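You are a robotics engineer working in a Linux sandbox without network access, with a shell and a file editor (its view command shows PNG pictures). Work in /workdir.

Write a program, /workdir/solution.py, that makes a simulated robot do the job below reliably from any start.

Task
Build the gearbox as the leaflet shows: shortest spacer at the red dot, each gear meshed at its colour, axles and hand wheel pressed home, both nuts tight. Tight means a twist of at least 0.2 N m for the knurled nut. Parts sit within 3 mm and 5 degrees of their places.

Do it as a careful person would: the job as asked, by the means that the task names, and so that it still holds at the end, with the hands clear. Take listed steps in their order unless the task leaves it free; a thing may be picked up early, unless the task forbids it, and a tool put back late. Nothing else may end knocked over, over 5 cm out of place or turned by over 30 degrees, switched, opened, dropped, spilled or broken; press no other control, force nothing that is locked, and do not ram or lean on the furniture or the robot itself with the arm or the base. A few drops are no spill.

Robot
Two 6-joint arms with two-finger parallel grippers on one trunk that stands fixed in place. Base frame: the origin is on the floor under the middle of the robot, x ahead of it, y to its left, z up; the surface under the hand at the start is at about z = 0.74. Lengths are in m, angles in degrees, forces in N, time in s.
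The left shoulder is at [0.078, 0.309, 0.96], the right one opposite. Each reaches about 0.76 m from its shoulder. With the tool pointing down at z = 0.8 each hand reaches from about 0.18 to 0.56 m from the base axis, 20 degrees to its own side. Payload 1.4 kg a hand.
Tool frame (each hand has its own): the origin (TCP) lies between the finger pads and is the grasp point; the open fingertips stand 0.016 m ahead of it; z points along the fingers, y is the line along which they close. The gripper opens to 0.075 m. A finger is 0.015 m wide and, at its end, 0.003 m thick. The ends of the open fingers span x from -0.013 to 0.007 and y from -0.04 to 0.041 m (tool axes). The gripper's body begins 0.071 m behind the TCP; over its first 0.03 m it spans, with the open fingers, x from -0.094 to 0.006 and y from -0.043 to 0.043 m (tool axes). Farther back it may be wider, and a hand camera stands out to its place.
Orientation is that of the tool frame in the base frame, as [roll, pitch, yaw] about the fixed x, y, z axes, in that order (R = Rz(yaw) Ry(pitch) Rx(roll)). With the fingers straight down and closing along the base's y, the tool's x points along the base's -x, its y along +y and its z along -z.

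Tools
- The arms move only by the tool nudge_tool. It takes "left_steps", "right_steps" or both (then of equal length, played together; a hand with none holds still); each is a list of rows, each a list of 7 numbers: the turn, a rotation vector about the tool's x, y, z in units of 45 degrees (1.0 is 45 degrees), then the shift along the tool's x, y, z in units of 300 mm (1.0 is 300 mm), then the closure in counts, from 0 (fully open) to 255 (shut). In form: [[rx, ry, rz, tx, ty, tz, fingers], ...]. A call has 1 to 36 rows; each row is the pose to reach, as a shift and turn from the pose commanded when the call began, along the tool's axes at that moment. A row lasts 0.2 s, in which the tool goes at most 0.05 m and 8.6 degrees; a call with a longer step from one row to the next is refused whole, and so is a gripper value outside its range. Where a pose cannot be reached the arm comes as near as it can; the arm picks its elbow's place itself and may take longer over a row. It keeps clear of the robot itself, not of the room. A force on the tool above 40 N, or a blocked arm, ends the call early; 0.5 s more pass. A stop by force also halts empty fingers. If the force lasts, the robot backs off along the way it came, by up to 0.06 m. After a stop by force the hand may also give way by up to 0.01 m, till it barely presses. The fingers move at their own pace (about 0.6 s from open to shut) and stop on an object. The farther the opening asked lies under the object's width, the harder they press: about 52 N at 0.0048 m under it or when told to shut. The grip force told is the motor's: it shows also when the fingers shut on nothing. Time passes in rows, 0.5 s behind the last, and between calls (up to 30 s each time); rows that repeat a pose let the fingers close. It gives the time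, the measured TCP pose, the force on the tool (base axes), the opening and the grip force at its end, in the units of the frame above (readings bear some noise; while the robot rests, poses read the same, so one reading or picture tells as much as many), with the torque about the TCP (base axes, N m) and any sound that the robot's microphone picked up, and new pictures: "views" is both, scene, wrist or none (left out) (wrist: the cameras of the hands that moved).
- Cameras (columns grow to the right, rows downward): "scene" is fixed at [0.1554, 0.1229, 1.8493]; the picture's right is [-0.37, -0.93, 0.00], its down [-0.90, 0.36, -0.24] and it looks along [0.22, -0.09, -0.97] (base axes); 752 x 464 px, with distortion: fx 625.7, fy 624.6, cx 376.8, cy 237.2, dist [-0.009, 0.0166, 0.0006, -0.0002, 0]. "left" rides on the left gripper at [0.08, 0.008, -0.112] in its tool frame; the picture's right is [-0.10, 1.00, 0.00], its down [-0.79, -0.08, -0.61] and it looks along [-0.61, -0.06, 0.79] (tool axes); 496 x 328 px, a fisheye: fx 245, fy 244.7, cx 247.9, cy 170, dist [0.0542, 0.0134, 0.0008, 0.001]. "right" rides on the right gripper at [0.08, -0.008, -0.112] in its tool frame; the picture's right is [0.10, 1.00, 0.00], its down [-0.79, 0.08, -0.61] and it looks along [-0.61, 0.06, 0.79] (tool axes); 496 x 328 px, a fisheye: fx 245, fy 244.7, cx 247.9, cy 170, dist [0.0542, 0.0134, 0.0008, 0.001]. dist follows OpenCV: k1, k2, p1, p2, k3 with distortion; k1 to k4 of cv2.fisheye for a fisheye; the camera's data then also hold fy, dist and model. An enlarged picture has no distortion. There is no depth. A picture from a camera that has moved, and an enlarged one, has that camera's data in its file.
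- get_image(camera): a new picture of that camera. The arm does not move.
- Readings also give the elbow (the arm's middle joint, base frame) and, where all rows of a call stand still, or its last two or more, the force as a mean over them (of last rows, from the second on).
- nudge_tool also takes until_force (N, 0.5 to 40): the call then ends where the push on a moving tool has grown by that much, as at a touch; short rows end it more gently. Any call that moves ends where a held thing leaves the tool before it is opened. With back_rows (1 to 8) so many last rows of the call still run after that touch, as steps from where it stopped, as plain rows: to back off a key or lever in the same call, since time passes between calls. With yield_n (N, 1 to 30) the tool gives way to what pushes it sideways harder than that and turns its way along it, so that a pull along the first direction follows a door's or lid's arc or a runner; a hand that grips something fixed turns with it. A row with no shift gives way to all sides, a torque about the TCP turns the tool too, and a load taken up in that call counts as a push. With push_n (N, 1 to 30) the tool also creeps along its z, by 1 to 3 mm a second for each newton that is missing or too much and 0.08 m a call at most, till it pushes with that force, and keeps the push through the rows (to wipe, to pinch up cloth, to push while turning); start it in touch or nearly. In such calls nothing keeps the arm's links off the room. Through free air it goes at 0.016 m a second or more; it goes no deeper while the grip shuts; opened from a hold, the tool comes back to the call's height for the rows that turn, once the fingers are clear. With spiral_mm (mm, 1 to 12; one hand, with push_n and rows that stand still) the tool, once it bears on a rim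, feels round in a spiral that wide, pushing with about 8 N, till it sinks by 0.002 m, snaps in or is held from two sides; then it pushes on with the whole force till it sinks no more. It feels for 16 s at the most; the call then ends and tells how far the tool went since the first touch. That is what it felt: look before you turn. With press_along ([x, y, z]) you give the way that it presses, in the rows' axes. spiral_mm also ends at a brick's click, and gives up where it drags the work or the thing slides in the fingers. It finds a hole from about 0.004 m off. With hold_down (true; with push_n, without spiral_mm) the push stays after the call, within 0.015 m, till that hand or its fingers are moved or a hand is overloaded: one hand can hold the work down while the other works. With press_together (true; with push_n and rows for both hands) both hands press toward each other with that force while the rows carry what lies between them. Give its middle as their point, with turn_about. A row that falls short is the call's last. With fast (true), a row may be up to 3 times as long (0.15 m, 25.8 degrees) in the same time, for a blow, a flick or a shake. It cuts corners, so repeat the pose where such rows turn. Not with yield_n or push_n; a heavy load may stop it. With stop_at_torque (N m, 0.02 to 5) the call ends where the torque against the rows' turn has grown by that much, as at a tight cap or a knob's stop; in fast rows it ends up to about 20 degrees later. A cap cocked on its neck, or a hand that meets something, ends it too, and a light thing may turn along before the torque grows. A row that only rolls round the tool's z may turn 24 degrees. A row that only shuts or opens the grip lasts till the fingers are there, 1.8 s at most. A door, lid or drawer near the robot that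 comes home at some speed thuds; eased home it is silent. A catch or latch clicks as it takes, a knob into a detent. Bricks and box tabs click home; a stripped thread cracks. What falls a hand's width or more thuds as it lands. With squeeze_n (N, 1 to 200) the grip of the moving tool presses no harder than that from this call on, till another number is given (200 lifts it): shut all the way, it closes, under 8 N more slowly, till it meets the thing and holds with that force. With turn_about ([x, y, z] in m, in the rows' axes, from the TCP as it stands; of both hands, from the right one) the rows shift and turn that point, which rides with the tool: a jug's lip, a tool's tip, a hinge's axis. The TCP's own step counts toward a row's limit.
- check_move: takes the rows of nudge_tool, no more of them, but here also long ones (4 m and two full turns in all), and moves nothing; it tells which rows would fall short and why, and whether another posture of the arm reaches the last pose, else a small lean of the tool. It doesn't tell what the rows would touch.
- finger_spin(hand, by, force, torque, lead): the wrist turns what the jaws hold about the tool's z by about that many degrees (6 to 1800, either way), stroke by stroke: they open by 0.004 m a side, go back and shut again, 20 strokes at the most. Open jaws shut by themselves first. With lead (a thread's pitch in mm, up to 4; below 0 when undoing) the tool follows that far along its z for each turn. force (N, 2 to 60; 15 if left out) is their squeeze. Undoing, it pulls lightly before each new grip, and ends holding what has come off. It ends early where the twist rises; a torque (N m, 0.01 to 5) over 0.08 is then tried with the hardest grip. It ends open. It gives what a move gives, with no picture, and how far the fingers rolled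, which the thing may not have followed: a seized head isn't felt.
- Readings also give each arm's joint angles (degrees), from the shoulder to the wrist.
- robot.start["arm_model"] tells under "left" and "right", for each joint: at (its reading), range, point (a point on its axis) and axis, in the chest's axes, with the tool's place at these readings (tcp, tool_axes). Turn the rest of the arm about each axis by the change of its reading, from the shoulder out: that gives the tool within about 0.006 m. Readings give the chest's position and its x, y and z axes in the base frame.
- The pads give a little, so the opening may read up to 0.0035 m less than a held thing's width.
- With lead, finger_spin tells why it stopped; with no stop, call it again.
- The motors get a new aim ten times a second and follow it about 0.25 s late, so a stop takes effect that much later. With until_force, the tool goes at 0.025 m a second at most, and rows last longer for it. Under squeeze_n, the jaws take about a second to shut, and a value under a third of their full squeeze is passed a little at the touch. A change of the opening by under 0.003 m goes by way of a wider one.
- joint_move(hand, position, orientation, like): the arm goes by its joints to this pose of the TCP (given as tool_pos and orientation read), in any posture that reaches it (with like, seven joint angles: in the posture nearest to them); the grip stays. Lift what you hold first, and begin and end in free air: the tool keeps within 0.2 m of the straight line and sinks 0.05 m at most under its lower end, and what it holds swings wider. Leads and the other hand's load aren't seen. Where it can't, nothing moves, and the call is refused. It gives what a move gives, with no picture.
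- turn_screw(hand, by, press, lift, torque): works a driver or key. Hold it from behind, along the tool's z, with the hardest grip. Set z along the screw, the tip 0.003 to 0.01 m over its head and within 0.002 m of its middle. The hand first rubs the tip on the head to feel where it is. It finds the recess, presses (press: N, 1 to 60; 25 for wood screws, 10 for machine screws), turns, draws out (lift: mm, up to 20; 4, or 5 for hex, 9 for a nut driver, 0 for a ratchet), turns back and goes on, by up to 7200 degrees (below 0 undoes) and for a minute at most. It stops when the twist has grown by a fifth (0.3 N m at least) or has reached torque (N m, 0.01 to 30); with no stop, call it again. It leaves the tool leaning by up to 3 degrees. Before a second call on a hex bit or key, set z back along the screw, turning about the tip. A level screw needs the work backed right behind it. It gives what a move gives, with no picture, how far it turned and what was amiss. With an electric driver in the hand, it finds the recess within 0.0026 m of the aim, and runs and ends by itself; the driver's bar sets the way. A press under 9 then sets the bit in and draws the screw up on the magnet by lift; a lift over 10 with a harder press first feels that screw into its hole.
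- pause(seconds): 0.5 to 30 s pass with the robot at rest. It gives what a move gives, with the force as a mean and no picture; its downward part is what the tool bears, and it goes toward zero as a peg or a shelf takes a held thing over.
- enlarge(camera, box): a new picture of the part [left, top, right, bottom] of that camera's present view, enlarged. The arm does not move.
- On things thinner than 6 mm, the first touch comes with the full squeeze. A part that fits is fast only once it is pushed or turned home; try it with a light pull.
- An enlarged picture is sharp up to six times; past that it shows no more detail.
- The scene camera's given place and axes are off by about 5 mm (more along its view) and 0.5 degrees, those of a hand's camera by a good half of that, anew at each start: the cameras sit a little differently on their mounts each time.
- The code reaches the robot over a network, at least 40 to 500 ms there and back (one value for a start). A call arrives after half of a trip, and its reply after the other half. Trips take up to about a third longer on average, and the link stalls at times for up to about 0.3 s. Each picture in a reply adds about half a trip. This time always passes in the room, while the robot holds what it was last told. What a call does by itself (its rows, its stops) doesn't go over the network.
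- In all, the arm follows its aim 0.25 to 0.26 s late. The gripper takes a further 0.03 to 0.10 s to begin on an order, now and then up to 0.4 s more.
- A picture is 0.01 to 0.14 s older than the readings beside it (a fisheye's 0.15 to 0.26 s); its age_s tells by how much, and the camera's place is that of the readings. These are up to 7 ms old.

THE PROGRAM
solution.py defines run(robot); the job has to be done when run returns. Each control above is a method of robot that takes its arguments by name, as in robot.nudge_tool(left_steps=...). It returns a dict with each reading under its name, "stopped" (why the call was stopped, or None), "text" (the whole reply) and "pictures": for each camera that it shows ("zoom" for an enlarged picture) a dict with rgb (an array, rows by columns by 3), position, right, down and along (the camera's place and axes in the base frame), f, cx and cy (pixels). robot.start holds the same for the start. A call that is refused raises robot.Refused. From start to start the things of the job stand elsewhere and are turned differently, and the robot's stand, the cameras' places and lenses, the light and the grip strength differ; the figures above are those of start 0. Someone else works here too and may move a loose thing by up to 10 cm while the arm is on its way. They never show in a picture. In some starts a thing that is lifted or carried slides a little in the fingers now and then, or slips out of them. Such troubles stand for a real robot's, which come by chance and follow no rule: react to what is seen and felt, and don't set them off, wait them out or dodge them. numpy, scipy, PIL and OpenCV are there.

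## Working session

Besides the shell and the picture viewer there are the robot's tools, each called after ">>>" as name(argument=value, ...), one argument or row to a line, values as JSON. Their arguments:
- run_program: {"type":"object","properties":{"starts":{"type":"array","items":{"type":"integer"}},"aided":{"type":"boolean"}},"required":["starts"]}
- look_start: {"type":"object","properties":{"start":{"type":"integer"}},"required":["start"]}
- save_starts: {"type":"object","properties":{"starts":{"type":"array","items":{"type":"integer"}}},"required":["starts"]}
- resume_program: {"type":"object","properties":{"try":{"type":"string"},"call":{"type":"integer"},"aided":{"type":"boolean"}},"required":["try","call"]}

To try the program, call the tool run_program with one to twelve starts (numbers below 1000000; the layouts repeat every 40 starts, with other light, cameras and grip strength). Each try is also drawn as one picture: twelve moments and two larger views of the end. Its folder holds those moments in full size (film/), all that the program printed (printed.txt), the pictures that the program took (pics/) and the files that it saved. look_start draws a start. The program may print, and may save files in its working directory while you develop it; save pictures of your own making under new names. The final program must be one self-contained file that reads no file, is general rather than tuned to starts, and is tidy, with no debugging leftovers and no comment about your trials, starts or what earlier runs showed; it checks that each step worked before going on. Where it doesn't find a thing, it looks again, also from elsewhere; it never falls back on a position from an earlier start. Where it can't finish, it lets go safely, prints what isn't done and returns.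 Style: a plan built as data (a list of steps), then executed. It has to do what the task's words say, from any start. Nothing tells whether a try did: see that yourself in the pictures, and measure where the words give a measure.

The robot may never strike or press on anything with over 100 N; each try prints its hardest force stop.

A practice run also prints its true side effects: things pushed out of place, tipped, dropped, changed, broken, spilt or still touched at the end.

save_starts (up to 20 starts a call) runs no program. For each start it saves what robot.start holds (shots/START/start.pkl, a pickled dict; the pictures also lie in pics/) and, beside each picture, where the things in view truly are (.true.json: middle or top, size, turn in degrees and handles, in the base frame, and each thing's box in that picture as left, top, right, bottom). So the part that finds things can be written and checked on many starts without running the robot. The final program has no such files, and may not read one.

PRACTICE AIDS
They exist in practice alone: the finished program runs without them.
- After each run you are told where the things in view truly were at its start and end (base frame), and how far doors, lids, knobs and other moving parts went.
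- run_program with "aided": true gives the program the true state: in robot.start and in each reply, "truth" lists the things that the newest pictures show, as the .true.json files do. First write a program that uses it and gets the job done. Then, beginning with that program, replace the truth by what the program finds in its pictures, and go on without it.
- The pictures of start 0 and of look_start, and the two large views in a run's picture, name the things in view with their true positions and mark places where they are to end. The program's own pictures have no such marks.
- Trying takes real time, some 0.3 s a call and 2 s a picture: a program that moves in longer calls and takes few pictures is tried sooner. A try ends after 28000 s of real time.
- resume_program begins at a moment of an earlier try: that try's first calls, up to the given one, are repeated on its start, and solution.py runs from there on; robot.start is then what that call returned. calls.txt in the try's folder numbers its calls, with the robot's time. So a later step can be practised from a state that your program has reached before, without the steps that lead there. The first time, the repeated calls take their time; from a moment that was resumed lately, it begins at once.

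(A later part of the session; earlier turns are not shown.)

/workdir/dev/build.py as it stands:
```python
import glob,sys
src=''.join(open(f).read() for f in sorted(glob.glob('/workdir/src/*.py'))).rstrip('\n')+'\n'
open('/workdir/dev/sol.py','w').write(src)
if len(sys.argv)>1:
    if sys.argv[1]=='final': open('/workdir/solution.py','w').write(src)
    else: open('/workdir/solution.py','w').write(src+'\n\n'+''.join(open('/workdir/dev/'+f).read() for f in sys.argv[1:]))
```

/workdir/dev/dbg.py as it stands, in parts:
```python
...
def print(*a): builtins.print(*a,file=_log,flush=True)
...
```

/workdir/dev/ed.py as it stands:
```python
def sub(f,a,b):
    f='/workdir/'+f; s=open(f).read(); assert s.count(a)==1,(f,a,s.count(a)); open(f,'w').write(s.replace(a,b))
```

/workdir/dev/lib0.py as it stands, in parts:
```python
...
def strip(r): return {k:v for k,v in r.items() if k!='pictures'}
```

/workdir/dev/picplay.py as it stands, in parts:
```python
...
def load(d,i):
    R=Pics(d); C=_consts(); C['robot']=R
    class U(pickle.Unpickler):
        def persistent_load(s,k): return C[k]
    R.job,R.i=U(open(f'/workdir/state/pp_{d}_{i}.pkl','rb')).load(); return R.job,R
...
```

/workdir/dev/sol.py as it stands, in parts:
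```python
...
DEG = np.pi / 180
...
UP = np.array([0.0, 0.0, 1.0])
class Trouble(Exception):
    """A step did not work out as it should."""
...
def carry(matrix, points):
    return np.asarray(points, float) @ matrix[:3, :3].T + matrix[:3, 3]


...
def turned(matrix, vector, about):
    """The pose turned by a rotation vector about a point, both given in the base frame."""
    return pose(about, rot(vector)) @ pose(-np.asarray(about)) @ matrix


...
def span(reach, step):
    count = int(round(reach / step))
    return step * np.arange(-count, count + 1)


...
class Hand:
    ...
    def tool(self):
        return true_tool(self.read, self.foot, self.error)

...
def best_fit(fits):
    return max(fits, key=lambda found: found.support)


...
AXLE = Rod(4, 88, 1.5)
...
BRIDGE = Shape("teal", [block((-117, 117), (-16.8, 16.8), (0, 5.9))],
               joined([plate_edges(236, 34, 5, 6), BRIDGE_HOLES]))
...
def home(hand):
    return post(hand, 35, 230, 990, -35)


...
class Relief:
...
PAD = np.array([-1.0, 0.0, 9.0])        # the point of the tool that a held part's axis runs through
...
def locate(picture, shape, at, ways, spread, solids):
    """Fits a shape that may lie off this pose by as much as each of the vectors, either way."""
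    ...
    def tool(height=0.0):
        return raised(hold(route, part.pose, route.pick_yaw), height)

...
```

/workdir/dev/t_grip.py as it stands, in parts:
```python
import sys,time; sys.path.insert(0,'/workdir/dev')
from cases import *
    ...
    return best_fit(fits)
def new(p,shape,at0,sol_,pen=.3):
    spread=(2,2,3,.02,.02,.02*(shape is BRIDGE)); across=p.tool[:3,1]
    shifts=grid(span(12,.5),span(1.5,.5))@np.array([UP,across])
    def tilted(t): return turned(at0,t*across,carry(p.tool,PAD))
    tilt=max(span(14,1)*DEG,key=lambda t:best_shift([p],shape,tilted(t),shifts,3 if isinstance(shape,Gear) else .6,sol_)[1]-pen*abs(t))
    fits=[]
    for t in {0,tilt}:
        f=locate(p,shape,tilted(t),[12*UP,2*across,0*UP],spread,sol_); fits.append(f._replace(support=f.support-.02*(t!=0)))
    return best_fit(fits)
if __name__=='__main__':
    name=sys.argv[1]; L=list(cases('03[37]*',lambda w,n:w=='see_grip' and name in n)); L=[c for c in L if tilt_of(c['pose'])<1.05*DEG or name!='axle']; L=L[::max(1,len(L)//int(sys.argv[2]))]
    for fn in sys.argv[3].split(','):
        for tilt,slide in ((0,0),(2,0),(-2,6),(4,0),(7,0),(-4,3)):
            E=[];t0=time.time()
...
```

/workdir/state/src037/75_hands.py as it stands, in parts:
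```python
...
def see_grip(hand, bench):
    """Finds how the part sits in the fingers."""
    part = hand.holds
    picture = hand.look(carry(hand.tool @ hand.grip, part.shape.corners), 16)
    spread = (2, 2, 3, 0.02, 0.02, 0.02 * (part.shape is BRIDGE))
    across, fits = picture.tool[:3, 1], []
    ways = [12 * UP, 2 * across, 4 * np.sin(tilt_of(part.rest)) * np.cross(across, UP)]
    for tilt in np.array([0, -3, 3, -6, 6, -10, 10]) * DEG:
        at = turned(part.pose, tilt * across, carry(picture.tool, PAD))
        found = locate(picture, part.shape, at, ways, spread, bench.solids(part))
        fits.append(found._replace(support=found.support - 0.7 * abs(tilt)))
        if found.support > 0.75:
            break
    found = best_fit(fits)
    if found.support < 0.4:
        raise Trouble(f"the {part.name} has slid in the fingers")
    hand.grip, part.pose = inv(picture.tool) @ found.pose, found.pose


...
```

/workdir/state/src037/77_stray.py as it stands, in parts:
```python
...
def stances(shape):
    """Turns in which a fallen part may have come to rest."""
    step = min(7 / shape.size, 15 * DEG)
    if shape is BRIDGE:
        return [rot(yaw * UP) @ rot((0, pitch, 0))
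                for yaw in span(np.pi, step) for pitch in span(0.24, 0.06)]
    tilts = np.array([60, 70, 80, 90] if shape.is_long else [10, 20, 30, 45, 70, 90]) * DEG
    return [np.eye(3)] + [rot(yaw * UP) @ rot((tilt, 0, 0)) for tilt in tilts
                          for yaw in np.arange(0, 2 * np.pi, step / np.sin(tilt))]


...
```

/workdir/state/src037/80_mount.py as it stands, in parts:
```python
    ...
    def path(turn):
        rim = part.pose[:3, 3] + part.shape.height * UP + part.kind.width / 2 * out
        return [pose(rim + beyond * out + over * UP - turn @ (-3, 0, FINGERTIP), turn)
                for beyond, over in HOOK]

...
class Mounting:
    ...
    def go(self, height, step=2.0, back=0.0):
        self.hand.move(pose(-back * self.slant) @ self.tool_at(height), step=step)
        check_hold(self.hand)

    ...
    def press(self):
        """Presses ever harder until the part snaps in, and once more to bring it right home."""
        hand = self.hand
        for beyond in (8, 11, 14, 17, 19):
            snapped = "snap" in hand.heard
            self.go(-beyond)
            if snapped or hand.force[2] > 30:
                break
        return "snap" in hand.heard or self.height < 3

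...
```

View /tmp/a.png

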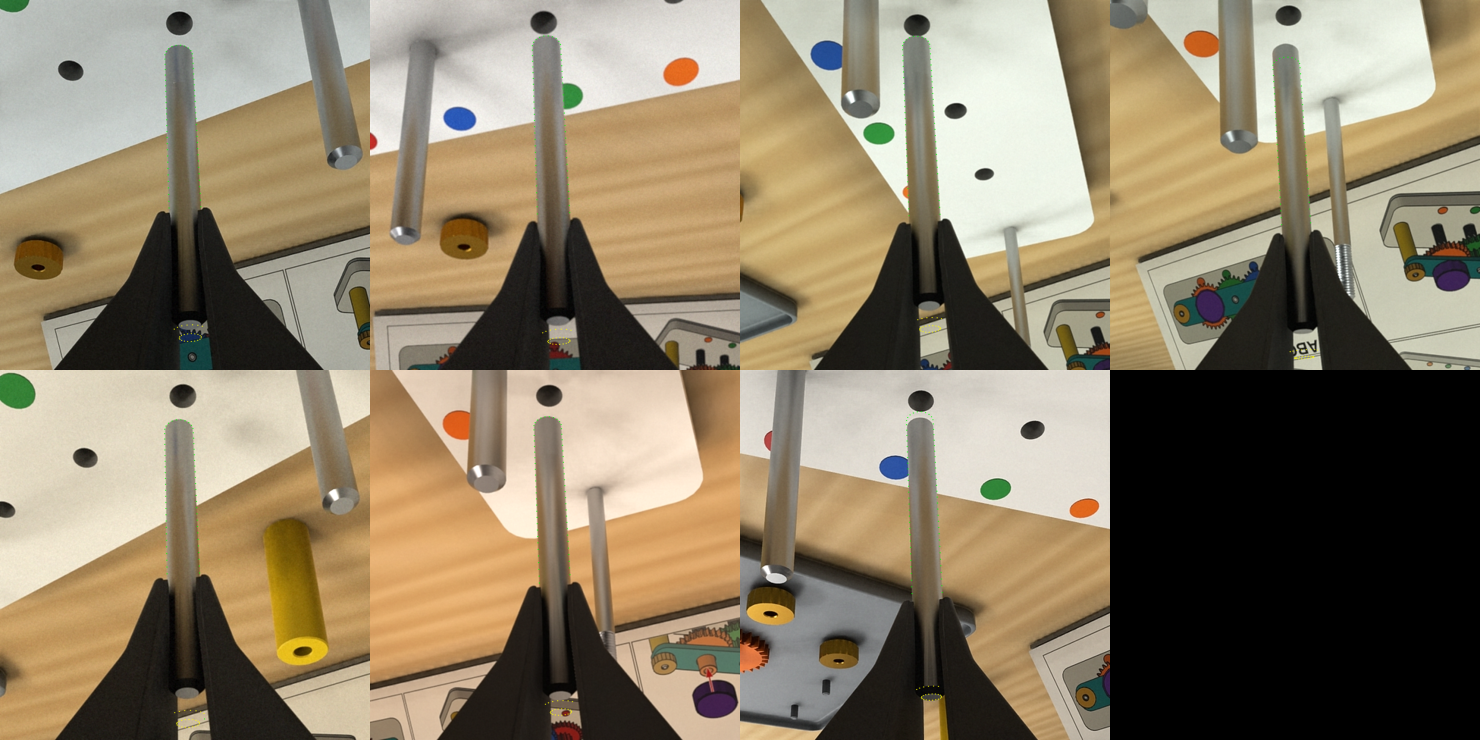

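```bash
cd /workdir && export OMP_NUM_THREADS=1 && python3 - <<'EOF'
s=open('dev/t_grip.py').read()
a=s.index('def new('); b=s.index("if __name__")
s=s[:a]+'''def new(p,shape,at0,sol_):
    spread=(2,2,3,.02,.02,.02*(shape is BRIDGE)); across=p.tool[:3,1]; fits=[]
    for tilt in sorted(span(12,1.5)*DEG,key=abs):
        at=turned(at0,tilt*across,carry(p.tool,PAD)); f=locate(p,shape,at,[12*UP,2*across,0*UP],spread,sol_)
        fits.append(f._replace(support=f.support-.7*abs(tilt)))
        if best_fit(fits).support>.95-.7*abs(tilt): break
    return best_fit(fits)
'''+s[b:]
open('dev/t_grip.py','w').write(s)
EOF
(python3 dev/t_grip.py axle 50 new > /tmp/g1.txt 2>&1 & timeout 500 python3 dev/t_grip.py pillar 16 old,new > /tmp/g2.txt 2>&1; wait; cat /tmp/g1.txt /tmp/g2.txt)
```

```text
axle new 0 0 97 median [0. 0. 0.] 90% [0. 0. 0.] max [0.93 0.51 1.28] 0.09s
axle new 2 0 97 median [0.1  0.17 0.15] 90% [0.19 0.29 0.28] max [1.16 0.66 0.98] 0.10s
axle new -2 6 97 median [0.2  0.29 0.22] 90% [0.28 0.38 0.33] max [1.34 0.54 0.79] 0.17s
axle new 4 0 97 median [0.08 0.12 0.1 ] 90% [0.23 0.35 0.36] max [1.11 0.54 1.06] 0.23s
axle new 7 0 97 median [0.08 0.12 0.1 ] 90% [0.23 0.35 0.36] max [1.11 0.54 1.06] 0.54s
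axle new -4 3 97 median [0.1  0.13 0.11] 90% [0.17 0.25 0.23] max [1.28 0.32 0.84] 0.36s
pillar old 0 0 24 median [0. 0. 0.] 90% [0. 0. 0.] max [0. 0. 0.] 0.06s
pillar old 2 0 24 median [0.09 0.03 0.43] 90% [0.46 0.29 2.05] max [1.13 0.51 3.44] 0.08s
pillar old -2 6 24 median [0.04 0.04 0.13] 90% [0.23 0.17 1.61] max [0.59 0.33 2.27] 0.07s
pillar old 4 0 24 median [0.06 0.02 0.33] 90% [0.38 0.39 2.03] max [1.88 1.02 2.25] 0.13s
pillar old 7 0 24 median [0.05 0.02 0.11] 90% [0.38 0.39 2.03] max [1.88 1.02 2.25] 0.28s
pillar old -4 3 24 median [0.03 0.04 0.14] 90% [1.26 0.08 1.02] max [1.81 0.11 3.33] 0.13s
pillar new 0 0 24 median [0. 0. 0.] 90% [0.2  0.48 0.85] max [2.88 0.86 2.24] 0.52s
pillar new 2 0 24 median [0.01 0.02 0.04] 90% [0.25 0.13 1.46] max [0.69 0.54 2.21] 0.59s
pillar new -2 6 24 median [0.04 0.04 0.07] 90% [0.23 0.14 1.34] max [0.96 0.65 2.27] 0.61s
pillar new 4 0 24 median [0.01 0.02 0.05] 90% [0.3  0.25 1.14] max [1.02 0.65 2.2 ] 0.69s
pillar new 7 0 24 median [0.01 0.02 0.05] 90% [0.3  0.25 1.14] max [1.02 0.65 2.2 ] 1.04s
pillar new -4 3 24 median [0.02 0.04 0.06] 90% [0.09 0.08 1.54] max [0.7  0.36 2.34] 0.97s
```

```bash
cd /workdir && export OMP_NUM_THREADS=1 && sed -i 's/for tilt,slide in ((0,0),(2,0),(-2,6),(4,0),(7,0),(-4,3)):/for tilt,slide in ((0,0),(-2,4),(4,0)):/' dev/t_grip.py && ( (for n in spacer nut wheel; do timeout 250 python3 dev/t_grip.py $n 24 old,new; done) > /tmp/g1.txt 2>&1 & (for n in bridge gear; do timeout 280 python3 dev/t_grip.py $n 14 old,new; done) > /tmp/g2.txt 2>&1; wait; cat /tmp/g1.txt /tmp/g2.txt)
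```

```text
spacer old 0 0 26 median [0. 0. 0.] 90% [0. 0. 0.] max [0.3  0.26 5.12] 0.10s
spacer old -2 4 26 median [0.08 0.08 0.44] 90% [0.27 0.42 0.69] max [0.56 0.66 5.95] 0.11s
spacer old 4 0 26 median [0.16 0.1  0.89] 90% [0.55 0.27 4.65] max [0.73 0.72 5.38] 0.13s
spacer new 0 0 26 median [0. 0. 0.] 90% [0.16 0.06 0.42] max [0.27 0.37 4.38] 0.44s
spacer new -2 4 26 median [0.08 0.08 0.43] 90% [0.24 0.42 0.69] max [0.56 0.66 5.38] 0.45s
spacer new 4 0 26 median [0.16 0.08 0.48] 90% [0.23 0.21 1.46] max [0.45 0.68 5.23] 0.49s
nut old 0 0 32 median [0. 0. 0.] 90% [0.33 0.03 0.36] max [0.65 0.66 1.41] 0.30s
nut old -2 4 32 median [0.2  0.06 0.26] 90% [0.4  0.19 0.44] max [0.43 0.28 0.81] 0.27s
nut old 4 0 32 median [0.27 0.05 0.2 ] 90% [0.71 0.59 1.8 ] max [1.32 1.34 2.81] 0.27s
nut new 0 0 32 median [0. 0. 0.] 90% [0.35 0.1  0.54] max [0.53 0.35 1.1 ] 1.03s
nut new -2 4 32 median [0.2  0.06 0.26] 90% [0.4  0.2  0.44] max [0.49 0.27 1.2 ] 1.05s
nut new 4 0 32 median [0.28 0.08 0.23] 90% [0.75 0.59 1.74] max [1.   0.99 2.42] 1.12s
wheel old 0 0 37 median [0. 0. 0.] 90% [0. 0. 0.] max [0. 0. 0.] 0.03s
wheel old -2 4 37 median [0.06 0.03 0.07] 90% [0.11 0.06 0.16] max [0.18 0.09 0.24] 0.04s
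wheel old 4 0 37 median [0.06 0.02 0.05] 90% [0.17 0.16 0.31] max [0.23 0.23 0.67] 0.10s
wheel new 0 0 37 median [0. 0. 0.] 90% [0.06 0.03 0.05] max [0.3  0.08 0.1 ] 0.62s
wheel new -2 4 37 median [0.06 0.03 0.07] 90% [0.13 0.06 0.14] max [0.18 0.11 0.24] 0.66s
wheel new 4 0 37 median [0.09 0.06 0.11] 90% [0.2  0.15 0.24] max [0.24 0.23 0.67] 0.70s
bridge old 0 0 16 median [0. 0. 0.] 90% [0. 0. 0.] max [0. 0. 0.] 0.03s
bridge old -2 4 16 median [0.01 0.01 0.03] 90% [0.02 0.03 0.07] max [0.04 0.06 0.08] 0.04s
bridge old 4 0 16 median [0.04 0.05 0.11] 90% [0.07 0.1  0.19] max [0.13 0.21 0.25] 0.07s
bridge new 0 0 16 median [0. 0. 0.] 90% [0. 0. 0.] max [0. 0. 0.] 0.16s
bridge new -2 4 16 median [0.01 0.01 0.03] 90% [0.02 0.03 0.07] max [0.04 0.06 0.08] 0.18s
bridge new 4 0 16 median [0.04 0.05 0.11] 90% [0.07 0.1  0.19] max [0.13 0.21 0.25] 0.21s
gear old 0 0 16 median [0. 0. 0.] 90% [0. 0. 0.] max [0.28 0.1  0.46] 0.19s
gear old -2 4 16 median [0.04 0.01 0.13] 90% [0.12 0.04 0.55] max [0.47 0.15 0.85] 0.17s
gear old 4 0 16 median [0.14 0.04 0.42] 90% [0.51 0.17 0.92] max [0.54 0.21 1.2 ] 0.21s
gear new 0 0 16 median [0. 0. 0.] 90% [0.09 0.04 0.09] max [0.28 0.1  0.46] 0.96s
gear new -2 4 16 median [0.04 0.01 0.11] 90% [0.12 0.03 0.71] max [0.47 0.15 0.85] 1.02s
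gear new 4 0 16 median [0.08 0.03 0.31] 90% [0.44 0.14 0.88] max [0.54 0.21 1.22] 1.01s
```

```bash
cd /workdir && cat > /tmp/t.py <<'EOF'
import re,glob,numpy as np,collections
cnt=collections.Counter()
for f in sorted(glob.glob('/workdir/runs/03[1237]*/log.txt')):
    for t in open(f).read().split('== step ')[1:]:
        L=t.splitlines(); name=L[0].split(' real ')[1].split(' ',1)[1]; tag=f.split('/')[3]+':'+L[0].split()[0]
        if name!='axle': continue
        for i,l in enumerate(L):
            if 'TAP' in l:
                p=L[i-1]; z=float(re.search(r'off \[\S+ \S+ (\S+)\]',p)[1]); F=float(re.search(r'F \[\S+ \S+ (\S+)\]',p)[1])
                cnt[('s1' if '[11.0]' in p else 's2' if z+.15*F<13.2 else 'wr', 'True' in l)]+=1
        if tag in('033_start167:0','032_start123:3','037_start67:2','037_start67:3','037_start200:1','032_start121:3','032_start135:3'):
            print(tag,re.findall(r'lean (\S+)',t)); i=max(i for i,l in enumerate(L) if 'TAP' in l)
            for l in L[i-1:]:
                if ' go ' in l or 'seated' in l or 'RESULT' in l: print('  ',l.strip()[:120])
print(cnt)
EOF
python3 /tmp/t.py
```

```text
032_start121:3 []Traceback (most recent call last):
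  File "/tmp/t.py", line 12, in <module>
    print(tag,re.findall(r'lean (\S+)',t)); i=max(i for i,l in enumerate(L) if 'TAP' in l)
                                              ~~~^^^^^^^^^^^^^^^^^^^^^^^^^^^^^^^^^^^^^^^^^
ValueError: max() iterable argument is empty
```

```bash
cd /workdir && sed -i "s/,'032_start121:3','032_start135:3'//" /tmp/t.py && python3 /tmp/t.py; sed -n '/^class Bench/,$p' src/65_search.py
```

```text
032_start123:3 ['-55']
   c251 go [6.0] off [0.5 -1.6 13.9] F [-0.7 4.5 2.7]
   c253 go [-8.0] off [0.3 3.4 4.6] F [-4.7 3.9 5.2]
   c254 go [-11.0] off [0.5 4.1 3.7] F [-4.6 0.8 6.9]
   c255 go [-14.0] off [1.1 5.4 2.6] F [-4.1 0.8 7.2]
   c256 go [-17.0] off [1.9 6.4 1.6] F [-4.6 2.8 9.7]
   c257 go [-19.0] off [2.3 7.3 1.3] F [-5.5 2.8 8.6]
   c258 go [2.6] off [2.9 3.7 6.0] F [6.2 -4.9 -3.3]
   v38 see_seated axle 0.95 [0.5 -0.4 4.5] [-1.3 1.1 0.0]
   c272 go [-8.0] off [-0.1 -0.5 -0.9] F [-2.8 -1.3 10.3]  heard: snap
   c273 go [-11.0] off [-0.0 -0.4 -2.4] F [-2.5 -1.3 12.3]
   c274 go [-0.6] off [0.6 -0.0 -0.1] F [-5.2 -4.0 0.2]
   v41 see_seated axle 0.95 [0.7 0.5 -0.3] [-0.0 0.7 -0.0]
   RESULT T[543, -17, 746, 834, 1, 138.0] base T[543, 43, 740, 844, 0, -91.0]
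033_start167:0 ['20']
   c147 go [6.0] off [2.7 -0.1 9.7] F [0.2 0.2 4.6]
   c148 go [-8.0] off [10.8 -0.7 0.9] F [-6.2 2.6 18.6]
   c149 go [-11.0] off [13.3 -1.6 0.1] F [-6.2 4.9 21.2]
   c150 go [-14.0] off [15.8 -1.2 -1.3] F [-7.7 5.9 25.1]
   c151 go [-17.0] off [15.3 -1.5 -4.0] F [-10.6 5.8 24.9]
   c152 go [-19.0] off [17.1 -2.5 -5.2] F [-10.8 7.7 27.3]
   c153 go [-1.1] off [12.4 -2.5 2.0] F [0.1 1.0 -1.0]
   v25 see_seated axle 0.94 [0.0 0.1 3.2] [-0.6 -0.3 -0.0]
   c165 go [-8.0] off [-0.5 -0.2 -1.1] F [-0.5 -0.7 10.0]  heard: snap
   c166 go [-11.0] off [-0.7 -0.1 -2.5] F [-4.1 -4.1 13.0]
   c167 go [-0.5] off [-0.1 0.1 -0.3] F [-3.7 -4.8 0.0]
   v28 see_seated axle 0.98 [0.1 0.6 -0.4] [-0.4 0.1 -0.0]
   RESULT T[368, 92, 746, 834, 1, -142.0] base T[424, 114, 740, 844, 0, 21.0]
037_start200:1 ['20']
   c148 go [11.0] off [0.4 -0.6 11.8] F [0.4 1.2 1.7]
   c149 go [-8.0] off [-0.4 0.0 -1.8] F [-2.0 1.2 12.0]  heard: snap
   c150 go [-11.0] off [-0.4 -0.4 -2.5] F [-0.4 0.2 16.5]
   c151 go [-0.1] off [0.5 -0.8 -0.0] F [-3.0 3.1 -3.2]
   v16 see_seated axle 0.91 [0.6 -0.2 -0.8] [-0.2 0.1 0.0]
   RESULT T[444, 59, 746, 834, 0, -102.0] base T[424, 61, 740, 844, 0, 174.0]
037_start67:2 ['35']
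   c175 go [6.0] off [-0.1 0.9 9.8] F [-0.6 -0.3 3.1]
   c176 go [-8.0] off [-0.4 -1.2 1.3] F [-6.2 5.0 10.6]
   c177 go [-11.0] off [0.2 -2.0 -1.3] F [-2.5 3.4 10.7]
   c178 go [-14.0] off [0.6 -2.1 -3.8] F [-3.3 3.7 13.7]  heard: snap
   c179 go [-17.0] off [2.1 -3.0 -4.2] F [-1.6 3.9 17.1]
   c180 go [-1.6] off [3.3 -2.8 -0.2] F [1.3 -0.5 -0.1]
   v23 see_seated axle 0.93 [0.4 -0.5 0.5] [0.3 0.6 0.0]
   RESULT T[555, -23, 746, 834, 1, -147.0] base T[535, -27, 740, 844, 0, 15.0]
037_start67:3 ['40']
   c205 go [6.0] off [-0.1 1.6 8.2] F [2.3 -0.1 2.9]
   c206 go [-8.0] off [0.3 -0.6 1.0] F [-7.8 6.0 11.6]
   c207 go [-11.0] off [1.0 -0.7 -0.2] F [-4.8 3.7 13.8]
   c208 go [-14.0] off [1.9 -1.0 -3.7] F [-1.0 3.6 14.0]  heard: snap
   c209 go [-17.0] off [2.1 -1.3 -4.4] F [-6.2 4.7 15.9]
   c210 go [-2.0] off [3.3 -1.0 0.2] F [4.2 -0.5 2.0]
   v32 see_seated axle 0.97 [0.5 -0.4 0.7] [0.4 0.5 -0.0]
   RESULT T[594, -12, 746, 834, 1, -137.0] base T[535, -27, 740, 844, 0, 15.0]
Counter({('s1', True): 89, ('s2', True): 32, ('wr', False): 8, ('wr', True): 2, ('s2', False): 1})
class Bench:
    """Where everything stands."""

    def __init__(self, base):
        self.base = base
        self.trays, self.fixtures, self.parts = [], [], []
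        self.bare = None                # a map of where the bench top shows

    def move_base(self, to):
        self.base = to
        for part in self.parts:
            if part.seat is not None:
                part.pose = to @ part.seat

    def seat(self, part, seat):
        part.seat, part.pose, part.fallen = seat, self.base @ seat, False

    def mounted(self, step):
        return next((part for part in self.parts if part.name == step.part and part.seat is not None
                     and abs(part.seat[0, 3] - step.x) < 5), None)

    def loose(self, name):
        return [part for part in self.parts if part.name == name and part.seat is None]

    def missing(self, name):
        return KINDS[name].count - sum(part.name == name for part in self.parts)

    def solids(self, *without):
        """All that stands on the bench as (pose, solid) pairs, but for these parts and solids."""
        solids = self.fixtures + [(self.base, solid) for solid in BASE.solids]
        solids = [(at, solid) for at, solid in solids if solid not in without]
        for part in self.parts:
            if part not in without:
                solids += [(part.pose, solid) for solid in part.shape.solids]
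        return solids

    def standing(self, place, yaw=0.0):
        """The pose of a thing that stands at this place, on a tray or on the bench top."""
        on_tray = any(np.abs(carry(inv(tray), (*place[:2], TABLE))).max() < 122
                      for tray in self.trays)
        return upright(*place[:2], TRAY if on_tray else TABLE, yaw)

    def covered(self, at, *without):
        """Whether another part stands at this place."""
        others = [(part.pose, solid) for part in self.parts if part not in without
                  for solid in part.shape.solids]
        return hidden(at[:3, 3] + 500 * UP, at[None, :3, 3], others)[0]

    def fills(self, shape, at):
        """Whether the base plate or a known part takes up much of the shape's room there."""
        points = carry(at, 0.8 * shape.corners + 0.2 * shape.middle)
        solids = self.solids(*(solid for _, solid in self.fixtures))
        inside = np.any([solid.holds(carry(inv(own), points)) for own, solid in solids], 0)
        return inside.mean() > 0.25

    def sighting(self, pictures, shape, at, reach):
        """The pose near this one at which the pictures show the shape best, and its score."""
        solids, top = self.solids(), shape.corners[::5] * (1, 1, 0) + shape.height * UP
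        views = nearest_views(pictures, carry(at, top), solids)
        if not views:
            return at, 0.0
        at, _ = best_shift(views, shape, at, square(reach, 3), 3.5, solids)
        return best_shift(views, shape, at, square(3, 1), 2.5, solids)

    def free_spots(self, part):
        """Poses on the bare bench top, clear of everything; those near the base plate first."""
        relief, spots = Relief(self.solids(part)), []
        room = MAP_STEP * cv2.distanceTransform(self.bare.astype(np.uint8), cv2.DIST_L2, 3)
        for i, j in 12 * np.argwhere(room[::12, ::12] > part.shape.radius + 22):
            spot = upright(MAP_X[i], MAP_Y[j], TABLE)
            if relief.margin(carry(spot, square(part.shape.size, 5) + 13 * UP)) == MARGINS[-1]:
                spots.append(spot)
        handy = 0.7 * self.base[:3, 3] + 0.3 * part.pose[:3, 3] - (80, 0, 0)
        return sorted(spots, key=lambda spot: norm(spot[:3, 3] - handy))

    def find_base(self, pictures):
        """Finds the base plate anew, with what is mounted on it."""
        last = upright(*self.base[:2, 3], TABLE + PLATE, yaw_of(self.base))
        unknown = BASE.solids + [part for part in self.parts if part.seat is None]

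        def fit_near(at, reach):
            self.move_base(at)
            views = nearest_views(pictures, carry(at, BASE_FACE))
            at, _ = best_shift(views, BASE, at, square(reach, 6), 6, self.solids(*unknown))
            self.move_base(at)
            return fit(views, BASE, at, (9, 9, 0, 0, 0, 0.1), (9, 6, 4, 2.5, 1.5),
                       self.solids(*unknown))
        found = fit_near(last, 0)
        if found.support < 0.75:
            found = best_fit([found] + [fit_near(last @ upright(0, 0, 0, yaw), 120)
                                        for yaw in span(40, 4) * DEG])
        self.move_base(found.pose if found.support > 0.55 else last)

    def find_fixtures(self, pictures, colours):
        """Finds the two trays with their racks, the leaflet, and where the bench top is bare."""
        self.bare = cv2.medianBlur(paint_key(colours, "wood").astype(np.float32), 5) > 0.5
        self.trays = [fit(sorted(pictures, key=lambda p: norm(p.eye - at[:3, 3]))[:10], TRAY_RIM,
                          at, (9, 9, 0, 0, 0, 0.1), (6, 4, 3)).pose
                      for at in map_match(colours, TRAY_RIM, span(20, 2) * DEG, 2)]
        leaflet, = map_match(colours, LEAFLET, span(30, 2) * DEG, 1)
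        self.fixtures = [(leaflet, solid) for solid in LEAFLET.solids]
        self.trays.sort(key=lambda at: -at[1, 3])
        for tray, rack in zip(self.trays, (AXLE_RACK, GEAR_RACK)):
            self.fixtures += [(tray, solid) for solid in TRAY_RIM.solids + rack]

    def guesses(self, pictures, colours, shape, count):
        """Poses at which so many parts of this shape may stand, and some more."""
        if shape is AXLE:
            return [pose(place) for place in carry(self.trays[0], SOCKETS)]
        if shape is BRIDGE:
            colours = bench_map(pictures, TABLE + 22)
            at, = map_match(colours, shape, span(90, 2) * DEG, 1)
            key, hole = paint_key(colours, shape.paint), square(8, 2) + (AXLE_X[3], 0, 0)
            return [min(both_ways(shape, raised(at, 16)),
                        key=lambda way: sample(key, map_pixels(carry(way, hole))[None]).mean())]
        return [self.standing(place) for place in map_blobs(colours, shape, 3 * count + 4)]

    def find_alike(self, pictures, colours, names, least):
        """Shares out the places at which things of one paint show among the parts of that paint."""
        found = [{name: self.sighting(pictures, KINDS[name].shape, at, 15) for name in set(names)}
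                 for at in self.guesses(pictures, colours, KINDS[names[0]].shape, len(names))]
        found.sort(key=lambda options: -max(score for _, score in options.values()))
        distinct, taken = [], [part.pose for part in self.parts if part.name in names]
        for options in found:
            at, _ = max(options.values(), key=lambda option: option[1])
            is_new = all(norm(at[:2, 3] - other[:2, 3]) > 13 for other in taken)
            if is_new and not self.covered(at):
                taken.append(at)
                distinct.append(options)
        scores = np.reshape([options[name][1] for options in distinct for name in names],
                            (-1, len(names)))
        for i, j in zip(*linear_sum_assignment(scores, maximize=True)):
            if scores[i, j] > least:
                self.parts.append(Part(names[j], distinct[i][names[j]][0]))

    def take_stock(self, pictures, held):
        """Finds all parts anew that are not mounted, held or known to have fallen."""
        colours = bench_map(pictures, TRAY + 3)
        self.find_fixtures(pictures, colours)
        self.parts = [part for part in self.parts
                      if part.seat is not None or part.fallen or part in held]
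        for paint, least in LEAST_SCORE.items():
            names = [name for name, kind in KINDS.items() if kind.shape.paint == paint
                     for _ in range(self.missing(name))]
            if names:
                self.find_alike(pictures, colours, names, least)
```

```bash
cd /workdir && python3 - <<'EOF'
import sys; sys.path.insert(0,'/workdir/dev')
from ed import sub
sub('src/75_hands.py','''    for tilt in np.array([0, -3, 3, -6, 6, -10, 10]) * DEG:''','''    for tilt in sorted(span(12, 1.5) * DEG, key=abs):''')
sub('src/75_hands.py','''        if found.support > 0.75:
            break
    found = best_fit(fits)
    if found.support < 0.4:
        raise Trouble(f"the {part.name} has slid''','''        if best_fit(fits).support > 0.95 - 0.7 * abs(tilt):
            break
    found = best_fit(fits)
    if found.support < 0.4:
        raise Trouble(f"the {part.name} has slid''')
sub('src/75_hands.py','''    found = best_fit(fits)
    if found.support < 0.4:
        if found.support < 0.2:
''','''    found, mean = best_fit(fits), np.mean([each.support for each in fits])
    if found.support < 0.55 and mean < 0.4:
        if mean < 0.33:
''')
sub('src/77_stray.py','''[60, 70, 80, 90] if shape.is_long else [10, 20, 30, 45, 70, 90]''','''[20, 40, 60, 70, 80, 90] if shape.is_long else [10, 20, 30, 45, 70, 90]''')
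sub('src/80_mount.py','''        """Presses ever harder until the part snaps in, and once more to bring it right home."""
        hand = self.hand
''','''        """Presses ever harder until the part snaps in, and once more to bring it right home.
        An axle has first to be so deep in its hole that the push cannot tip it over."""
        hand = self.hand
        if self.part.shape is AXLE:
            self.go(self.entry - 13, back=6)
            if self.height > self.entry - 6.5:
                return False
''')
EOF
for s in 209 210; do echo "#$s"; awk '/== step 14 /,/== step 15 /' runs/037_start$s/log.txt | grep -E 'base|TAP|grip|rod|go \[13|go \[24' | cut -c1-140; done; echo; awk '/== step 1[56] /,/== step 17 /' runs/037_start217/log.txt | grep -v stroke | grep -B12 -A6 'not in the' | cut -c1-150
```

```text
#209
   v135 see_grip bridge 0.97 [-0.1 1.1 -0.4] [0.0 0.0 0.1]
   v136 base 1.00 [0.3 -0.9 0.1] [0.2 -0.1 -0.0] 2
   v137 see_rod_top HUB_ROD 0.91 [-0.1 0.2 0.2] [0.2 0.1 0.0]
   v138 follow_base 0.98 [0.2 0.0 0.0] [-0.0 -0.0 0.1] 2
  c514 go [24.0] off [0.2 -0.3 25.2][-0.1 -0.1 0.3] F [0.4 -0.9 0.1] 
  c515 go [13.0] off [0.0 -1.4 17.6][-0.3 -0.3 0.2] F [2.7 -0.5 9.3] 
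  TAP False aside [0.0 0.0] sway [-0.0 0.1] h -0.5
   v139 see_grip bridge 0.99 [0.0 0.0 -0.0] [-0.1 0.0 0.0]
   v140 base 1.00 [-0.4 -0.6 0.7] [0.2 -0.1 -0.2] 2
   v141 see_rod_top HUB_ROD 0.91 [0.0 0.2 0.2] [0.2 0.0 0.0]
   v142 follow_base 1.00 [-0.1 -0.0 -0.0] [-0.0 -0.0 0.1] 2
  c524 go [24.0] off [-0.7 -0.8 23.8][-0.1 -0.0 -0.1] F [3.1 -1.9 0.1] 
  c525 go [13.0] off [0.3 0.4 17.6][0.1 -0.0 -0.1] F [1.3 -0.4 6.4] 
  TAP False aside [0.0 0.0] sway [0.0 0.0] h -1.4
   v143 see_grip bridge 0.98 [0.0 0.1 0.1] [0.0 -0.0 -0.0]
   v144 base 1.00 [-0.1 -0.3 0.6] [0.2 -0.1 -0.2] 2
   v145 see_rod_top HUB_ROD 0.91 [0.0 0.0 0.2] [0.1 0.1 0.0]
   v146 follow_base 0.98 [-0.3 -0.0 -0.0] [-0.0 -0.0 0.2] 2
  c534 go [24.0] off [-1.0 1.3 24.7][-0.1 0.3 -0.1] F [1.7 0.1 0.3] 
  c535 go [13.0] off [1.4 -0.0 17.3][0.6 -0.1 -0.2] F [0.7 0.5 6.1] 
  TAP False aside [-1.2 0.5] sway [0.0 -0.0] h -1.6
   v147 see_grip bridge 0.98 [-0.0 0.0 0.0] [-0.0 0.0 -0.0]
   v148 base 0.99 [0.4 -0.0 0.7] [0.1 -0.1 -0.1] 2
   v149 see_rod_top HUB_ROD 0.91 [0.9 -0.1 0.2] [0.1 0.6 0.0]
   v150 follow_base 0.98 [0.2 0.0 0.0] [-0.0 -0.0 0.1] 2
  c544 go [24.0] off [-0.5 -0.4 24.8][-0.1 0.1 -0.2] F [0.3 -0.9 1.3] 
  c545 go [13.0] off [0.4 -0.0 17.8][-0.1 0.1 -0.1] F [3.0 -2.4 9.3] 
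  TAP False aside [0.0 0.0] sway [0.6 -0.1] h -0.6
   v151 see_grip bridge 0.98 [0.0 0.0 0.0] [0.0 0.0 -0.0]
   v152 base 0.99 [-0.3 0.1 0.5] [0.2 -0.1 -0.2] 2
   v153 see_rod_top HUB_ROD 0.90 [0.8 0.1 0.2] [0.1 0.5 0.0]
   v154 follow_base 1.00 [0.3 0.0 0.0] [-0.0 -0.0 0.1] 2
  c554 go [24.0] off [-1.1 1.4 24.5][-0.2 0.3 0.1] F [2.2 -1.9 -0.3] 
  c555 go [13.0] off [0.4 1.7 14.1][-0.1 0.2 0.1] F [-0.9 -0.1 0.2] 
  TAP True aside [0.1 1.3] sway [0.5 0.0] h -5.5
   v155 base 0.99 [0.4 1.0 0.9] [-0.0 -0.0 0.1] 2
 RESULT T[504, 106, 824, 830, 0, -87.0] base T[504, 107, 740, 844, 0, -87.0]
#210
   v129 see_grip bridge 0.96 [0.4 -0.7 1.0] [0.1 -0.1 -0.1]
   v130 base 0.97 [-0.9 -0.9 -0.5] [-0.1 -0.1 -0.2] 2
   v131 see_rod_top HUB_ROD 0.82 [0.3 0.4 -0.1] [0.0 0.1 -0.0]
   v132 follow_base 0.73 [1.0 0.7 1.3] [-0.0 -0.0 0.2] 2
  c487 go [24.0] off [-0.6 -0.2 25.6][0.2 0.1 -0.0] F [-0.2 -2.1 0.3] 
  c488 go [13.0] off [1.2 -0.4 17.3][0.3 -0.0 -0.0] F [-0.9 0.8 6.3] 
  TAP False aside [0.0 0.0] sway [0.2 0.2] h -1.7
   v133 see_grip bridge 0.94 [-0.0 0.0 0.1] [-0.3 -0.4 0.0]
   v134 base 0.99 [-0.2 0.4 0.4] [-0.1 0.4 0.1] 2
   v135 see_rod_top HUB_ROD 0.84 [-0.5 0.3 0.1] [0.0 -0.1 -0.0]
   v136 follow_base 0.99 [-0.0 -0.0 -0.6] [-0.1 -0.0 0.0] 2
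  c497 go [24.0] off [0.8 0.5 26.0][0.4 0.1 -0.0] F [0.3 0.0 0.5] 
  c498 go [13.0] off [0.9 -1.2 18.3][-0.0 -0.2 -0.1] F [-0.1 -0.8 7.2] 
  TAP False aside [0.0 0.0] sway [-0.3 0.1] h -0.3
   v137 see_grip bridge 0.99 [0.0 -0.0 -0.1] [-0.1 -0.1 0.0]
   v138 base 1.00 [-0.0 -0.1 0.7] [0.0 0.2 0.1] 2
   v139 see_rod_top HUB_ROD 0.82 [-0.4 -0.2 0.1] [0.2 0.1 -0.0]
   v140 follow_base 0.74 [-0.4 -0.3 -0.2] [-0.0 -0.0 -0.1] 2
  c507 go [24.0] off [-0.7 0.3 25.7][0.1 -0.0 0.3] F [-0.4 -0.6 0.8] 
  c508 go [13.0] off [1.0 -0.1 17.3][0.3 -0.6 0.1] F [-0.9 0.3 6.0] 
  TAP False aside [-1.0 0.8] sway [-0.2 -0.1] h -0.7
   v141 see_grip bridge 0.98 [0.0 -0.0 -0.1] [-0.2 0.1 0.0]
   v142 base 0.98 [0.3 -0.1 0.5] [0.0 -0.1 -0.1] 2
   v143 see_rod_top HUB_ROD 0.82 [1.0 -0.6 -0.1] [0.5 0.5 0.0]
   v144 follow_base 0.99 [0.5 0.3 -0.4] [-0.0 -0.0 0.0] 2
  c517 go [24.0] off [0.2 -0.6 26.4][0.0 0.1 -0.1] F [-0.9 0.2 -0.3] 
  c518 go [13.0] off [-0.5 0.5 15.2][0.0 0.1 0.0] F [0.1 -0.7 1.2] 
  TAP True aside [0.0 0.0] sway [0.6 -0.4] h -4.4
   v145 base 0.91 [-1.1 -1.7 0.7] [-0.0 -0.1 -0.3] 2
 RESULT T[373, 56, 824, 830, 0, -55.0] base T[372, 56, 740, 844, 0, -55.0]

== step 15 call 525 t 893.0 real 1512 nut
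 c527 pick nut [630.0 -136.5] right cost 1.9 lean 40 yaws 40 40 drop 0 high 0
   v136 see_loose nut 0.74 [0.5 1.8 -0.2] [-0.1 0.1 0.0]
   v137 see_loose nut 0.84 [0.2 -0.1 -0.4] [-0.1 0.1 -0.0]
Looking again, since the nut is not in the fingers.
 c575 EXAMINE nut [448.6 -105.5 772.0] None None
 c583 EXAMINE nut [616.1 -143.0 748.0] ('[622.8 -139.5 746.6]', 'tilt 0', '') None
 c584 pick nut [520.5 -188.5] right cost 1.9 lean 35 yaws 80 40 drop 0 high 0
   v138 see_loose nut 0.83 [1.0 -0.5 0.1] [-0.0 0.0 0.0]
   v139 see_loose nut 0.83 [-0.3 0.4 0.0] [-0.1 0.0 0.0]
  width 24.1
```

```bash
cd /workdir && cat > dev/calls.py <<'EOF'
import pickle,sys,numpy as np
f=open(f'/workdir/runs/{sys.argv[1]}/calls.pkl','rb'); pickle.load(f); n=0
while n<int(sys.argv[3]):
    name,k,r=pickle.load(f); n+=1
    if n>=int(sys.argv[2]):
        h='left' if 'left_steps' in k else 'right'
        if isinstance(r,str) or name!='nudge_tool': print(n,name,r if isinstance(r,str) else r['text'][:150] if name=='check_move' else ''); continue
        print(n,len(k[h+'_steps']),h,r['time'],r.get(h+'_tool_pos'),r.get(h+'_orientation'),r.get(h+'_grip_width'),r.get(h+'_grasp_force'),r.get(h+'_ft_force'),r['stopped'] or '', *[l for l in r['text'].splitlines() if 'heard' in l])
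EOF
python3 dev/calls.py 037_start217 526 536; grep -h "  width" runs/03[37]_*/log.txt | sort | uniq -c | sort -k3n | awk '{printf "%s:%s ",$3,$1}'
```

```text
526 36 left 903.0 [0.2611, 0.4451, 0.9887] [177.0, 3.6, -177.9] 0.0389 0.1 [-1.1, 0.4, -1.3] 
527 check_move every row is in reach
528 36 right 911.4 [0.6367, -0.1496, 0.8912] [-179.8, 42.8, -140.1] 0.0455 0.1 [-5.4, -0.2, -0.7] 
529 6 right 913.4 [0.6408, -0.1353, 0.8015] [-179.7, 43.7, -138.9] 0.0455 0.0 [0.2, 0.1, 0.8] 
530 enlarge 
531 8 right 916.0 [0.6391, -0.1346, 0.7709] [179.9, 43.8, -139.0] 0.0347 0.0 [-3.2, -0.7, 0.6] 
532 enlarge 
533 1 right 917.4 [0.6406, -0.1343, 0.772] [-180.0, 43.9, -138.8] 0.0241 58.1 [-0.3, 0.4, -0.3] 
534 6 right 919.2 [0.641, -0.1343, 0.7962] [179.8, 43.6, -139.0] 0.0 32.1 [-0.5, 0.7, -1.1] 
535 1 right 920.2 [0.6405, -0.1345, 0.7962] [179.7, 43.5, -139.1] 0.0099 0.2 [-0.3, 0.6, -0.8] 
536 36 right 928.5 [0.3655, -0.4217, 0.9766] [179.7, 12.0, -173.4] 0.0099 0.0 [-2.1, 0.6, -2.4] 
6.4:3 6.5:4 6.6:27 6.7:43 6.8:14 6.9:4 7.0:1 11.8:1 11.9:2 12.0:10 12.1:6 12.2:12 12.3:6 12.4:3 12.5:11 12.6:23 12.7:9 12.8:10 12.9:3 15.9:3 16.0:2 16.2:1 16.4:1 16.5:2 16.6:3 16.7:4 16.8:5 16.9:2 18.4:1 18.5:7 18.6:15 18.7:6 18.8:8 18.9:9 19.0:1 24.0:3 24.1:2 24.2:3 24.3:8 24.4:11 24.5:4 24.6:4 24.7:1 24.8:12 25.3:1 25.4:16 25.5:35 25.6:14 25.7:3 32.8:1 32.9:4 33.0:14 33.1:4 41.6:1 41.7:1 41.8:3 41.9:1 42.0:2 42.1:3 42.2:1 42.3:3 42.5:3 42.6:3 42.7:1 42.9:1 
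```

```bash
cd /workdir && cat dev/nuts.py | cut -c1-220; python3 dev/nuts.py 037 | cut -c1-200; for d in runs/037_*; do echo -n "$d snaps: "; python3 - "$d" <<'EOF'
import pickle,sys
f=open(sys.argv[1]+'/calls.pkl','rb'); pickle.load(f); n=0; H=[]; T={}; Fm=0
while True:
    try: name,k,r=pickle.load(f); n+=1
    except EOFError: break
    if isinstance(r,str): print('REFUSED',r); continue
    H+=[f'{n}:'+l.split(': ')[1] for l in r['text'].splitlines() if 'heard' in l]
    for t in r.get('truth') or []:
        if 'wheel' in t['name']: T['wheel']=(n,t['foot_top_z'],t['tilt'])
    if name=='check_move' and 'every row' not in r['text']: H.append(f'{n}:SHORT')
    for h in('left','right'): Fm=max(Fm,sum(v*v for v in r.get(h+'_ft_force',[0]))**.5)
print(*H,T,n,round(Fm))
EOF
done
```

```text
import sys,glob,re
for f in sorted(glob.glob(f'/workdir/runs/{sys.argv[1]}_*/log.txt')):
    for part in re.split('== step ',open(f).read())[16:18]:
        S=re.findall(r'stroke (\w)\w+ (\d+) yaw (-?\d+) w ([\d.]+) .* M (\S+) ?(.*)',part)
        if S: print(f[18:-8],S[0][0],S[0][1],len(S),'end yaw',min(int(s[2]) for s in S),'M %.2f'%sorted(float(s[4]) for s in S)[len(S)//2],'stops',[(i+1,int(s[2]),s[4]) for i,s in enumerate(S) if s[5].strip()],'crack' in
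start200 l 40 19 end yaw -63 M 0.06 stops [(18, 39, '-0.1'), (19, 55, '-0.08')] False
start200 r 15 15 end yaw -80 M 0.05 stops [(14, -28, '-0.06'), (15, 76, '-0.22')] False
start204 l 15 15 end yaw -80 M 0.03 stops [(14, -20, '-0.04'), (15, 77, '-0.22')] False
start204 l 40 17 end yaw -72 M 0.03 stops [(16, 21, '-0.07'), (17, 69, '-0.2')] False
start209 l 15 15 end yaw -80 M 0.04 stops [(14, -37, '-0.08'), (15, 77, '-0.22')] False
start209 l 35 19 end yaw -64 M 0.04 stops [(18, 32, '-0.03'), (19, 61, '-0.29')] False
start210 l 15 15 end yaw -80 M 0.03 stops [(14, -31, '-0.15'), (15, 77, '-0.18')] False
start210 r 15 15 end yaw -80 M 0.03 stops [(14, -34, '-0.13'), (15, 76, '-0.16')] False
start211 r 15 15 end yaw -80 M 0.03 stops [(14, -31, '-0.09'), (15, 77, '-0.2')] False
start211 l 50 20 end yaw -60 M 0.03 stops [(19, 47, '-0.14'), (20, 53, '-0.37')] False
start215 l 15 15 end yaw -80 M 0.03 stops [(14, -37, '-0.08'), (15, 76, '-0.23')] False
start215 l 45 24 end yaw -47 M 0.05 stops [(23, -46, '0.04'), (24, 45, '-0.24')] False
start217 l 15 15 end yaw -80 M 0.02 stops [(14, -40, '-0.1'), (15, 75, '-0.3')] False
start217 r 15 15 end yaw -80 M 0.04 stops [(14, -30, '-0.07'), (15, 76, '-0.19')] False
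start64 l 15 15 end yaw -80 M 0.02 stops [(14, -31, '-0.12'), (15, 75, '-0.17')] False
start64 l 15 15 end yaw -80 M 0.03 stops [(14, -32, '-0.06'), (15, 76, '-0.18')] False
start65 l 15 15 end yaw -80 M 0.02 stops [(14, -33, '-0.1'), (15, 77, '-0.21')] False
start65 l 15 15 end yaw -79 M 0.03 stops [(14, -30, '-0.06'), (15, 75, '-0.11')] False
start67 r 15 15 end yaw -80 M 0.04 stops [(14, -35, '-0.12'), (15, 77, '-0.21')] False
start67 l 50 37 end yaw -31 M 0.05 stops [(36, 19, '-0.05'), (37, 29, '-0.14')] False
start71 l 50 19 end yaw -64 M 0.04 stops [(18, 43, '-0.12'), (19, 60, '-0.13')] False
start71 l 15 15 end yaw -80 M 0.04 stops [(14, -32, '-0.08'), (15, 77, '-0.22')] False
runs/037_start200 snaps: 122:snap 149:snap 176:snap 201:snap 781:snap {} 791 24
runs/037_start204 snaps: 117:snap 144:snap 169:snap 197:snap 762:snap {} 771 19
runs/037_start209 snaps: 118:snap 145:snap 172:snap 199:snap 800:snap {} 809 17
runs/037_start210 snaps: 116:snap 141:snap 167:snap 195:snap 775:snap {} 784 27
runs/037_start211 snaps: 118:snap 146:snap 173:snap 201:snap 841:snap {} 851 17
runs/037_start213 snaps: 127:snap 155:snap 182:snap 399:SHORT {} 1103 23
runs/037_start215 snaps: 123:snap 148:snap 173:snap 199:snap 793:snap {} 803 23
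runs/037_start217 snaps: 121:snap 147:snap 177:snap 205:snap 802:snap {} 812 20
runs/037_start64 snaps: 117:snap 142:snap 167:snap 192:snap 713:snap {} 722 28
runs/037_start65 snaps: 116:snap 141:snap 166:snap 191:snap 283:SHORT 714:snap {} 723 20
runs/037_start67 snaps: 122:snap 150:snap 178:snap 208:snap 872:snap {} 882 18
runs/037_start71 snaps: 116:snap 153:snap 178:snap 203:snap 770:snap {} 780 23
```

```bash
cd /workdir && export OMP_NUM_THREADS=1 && python3 dev/build.py final && awk 'length>100' solution.py; timeout 400 python3 dev/geo.py sol 7 8 0,1,4,14,17; rm -rf state/src038; cp -r src state/src038; cp solution.py state/solution038.py
```

```text
7 172 [380. -23.] 40 23s sd 0.21 
```

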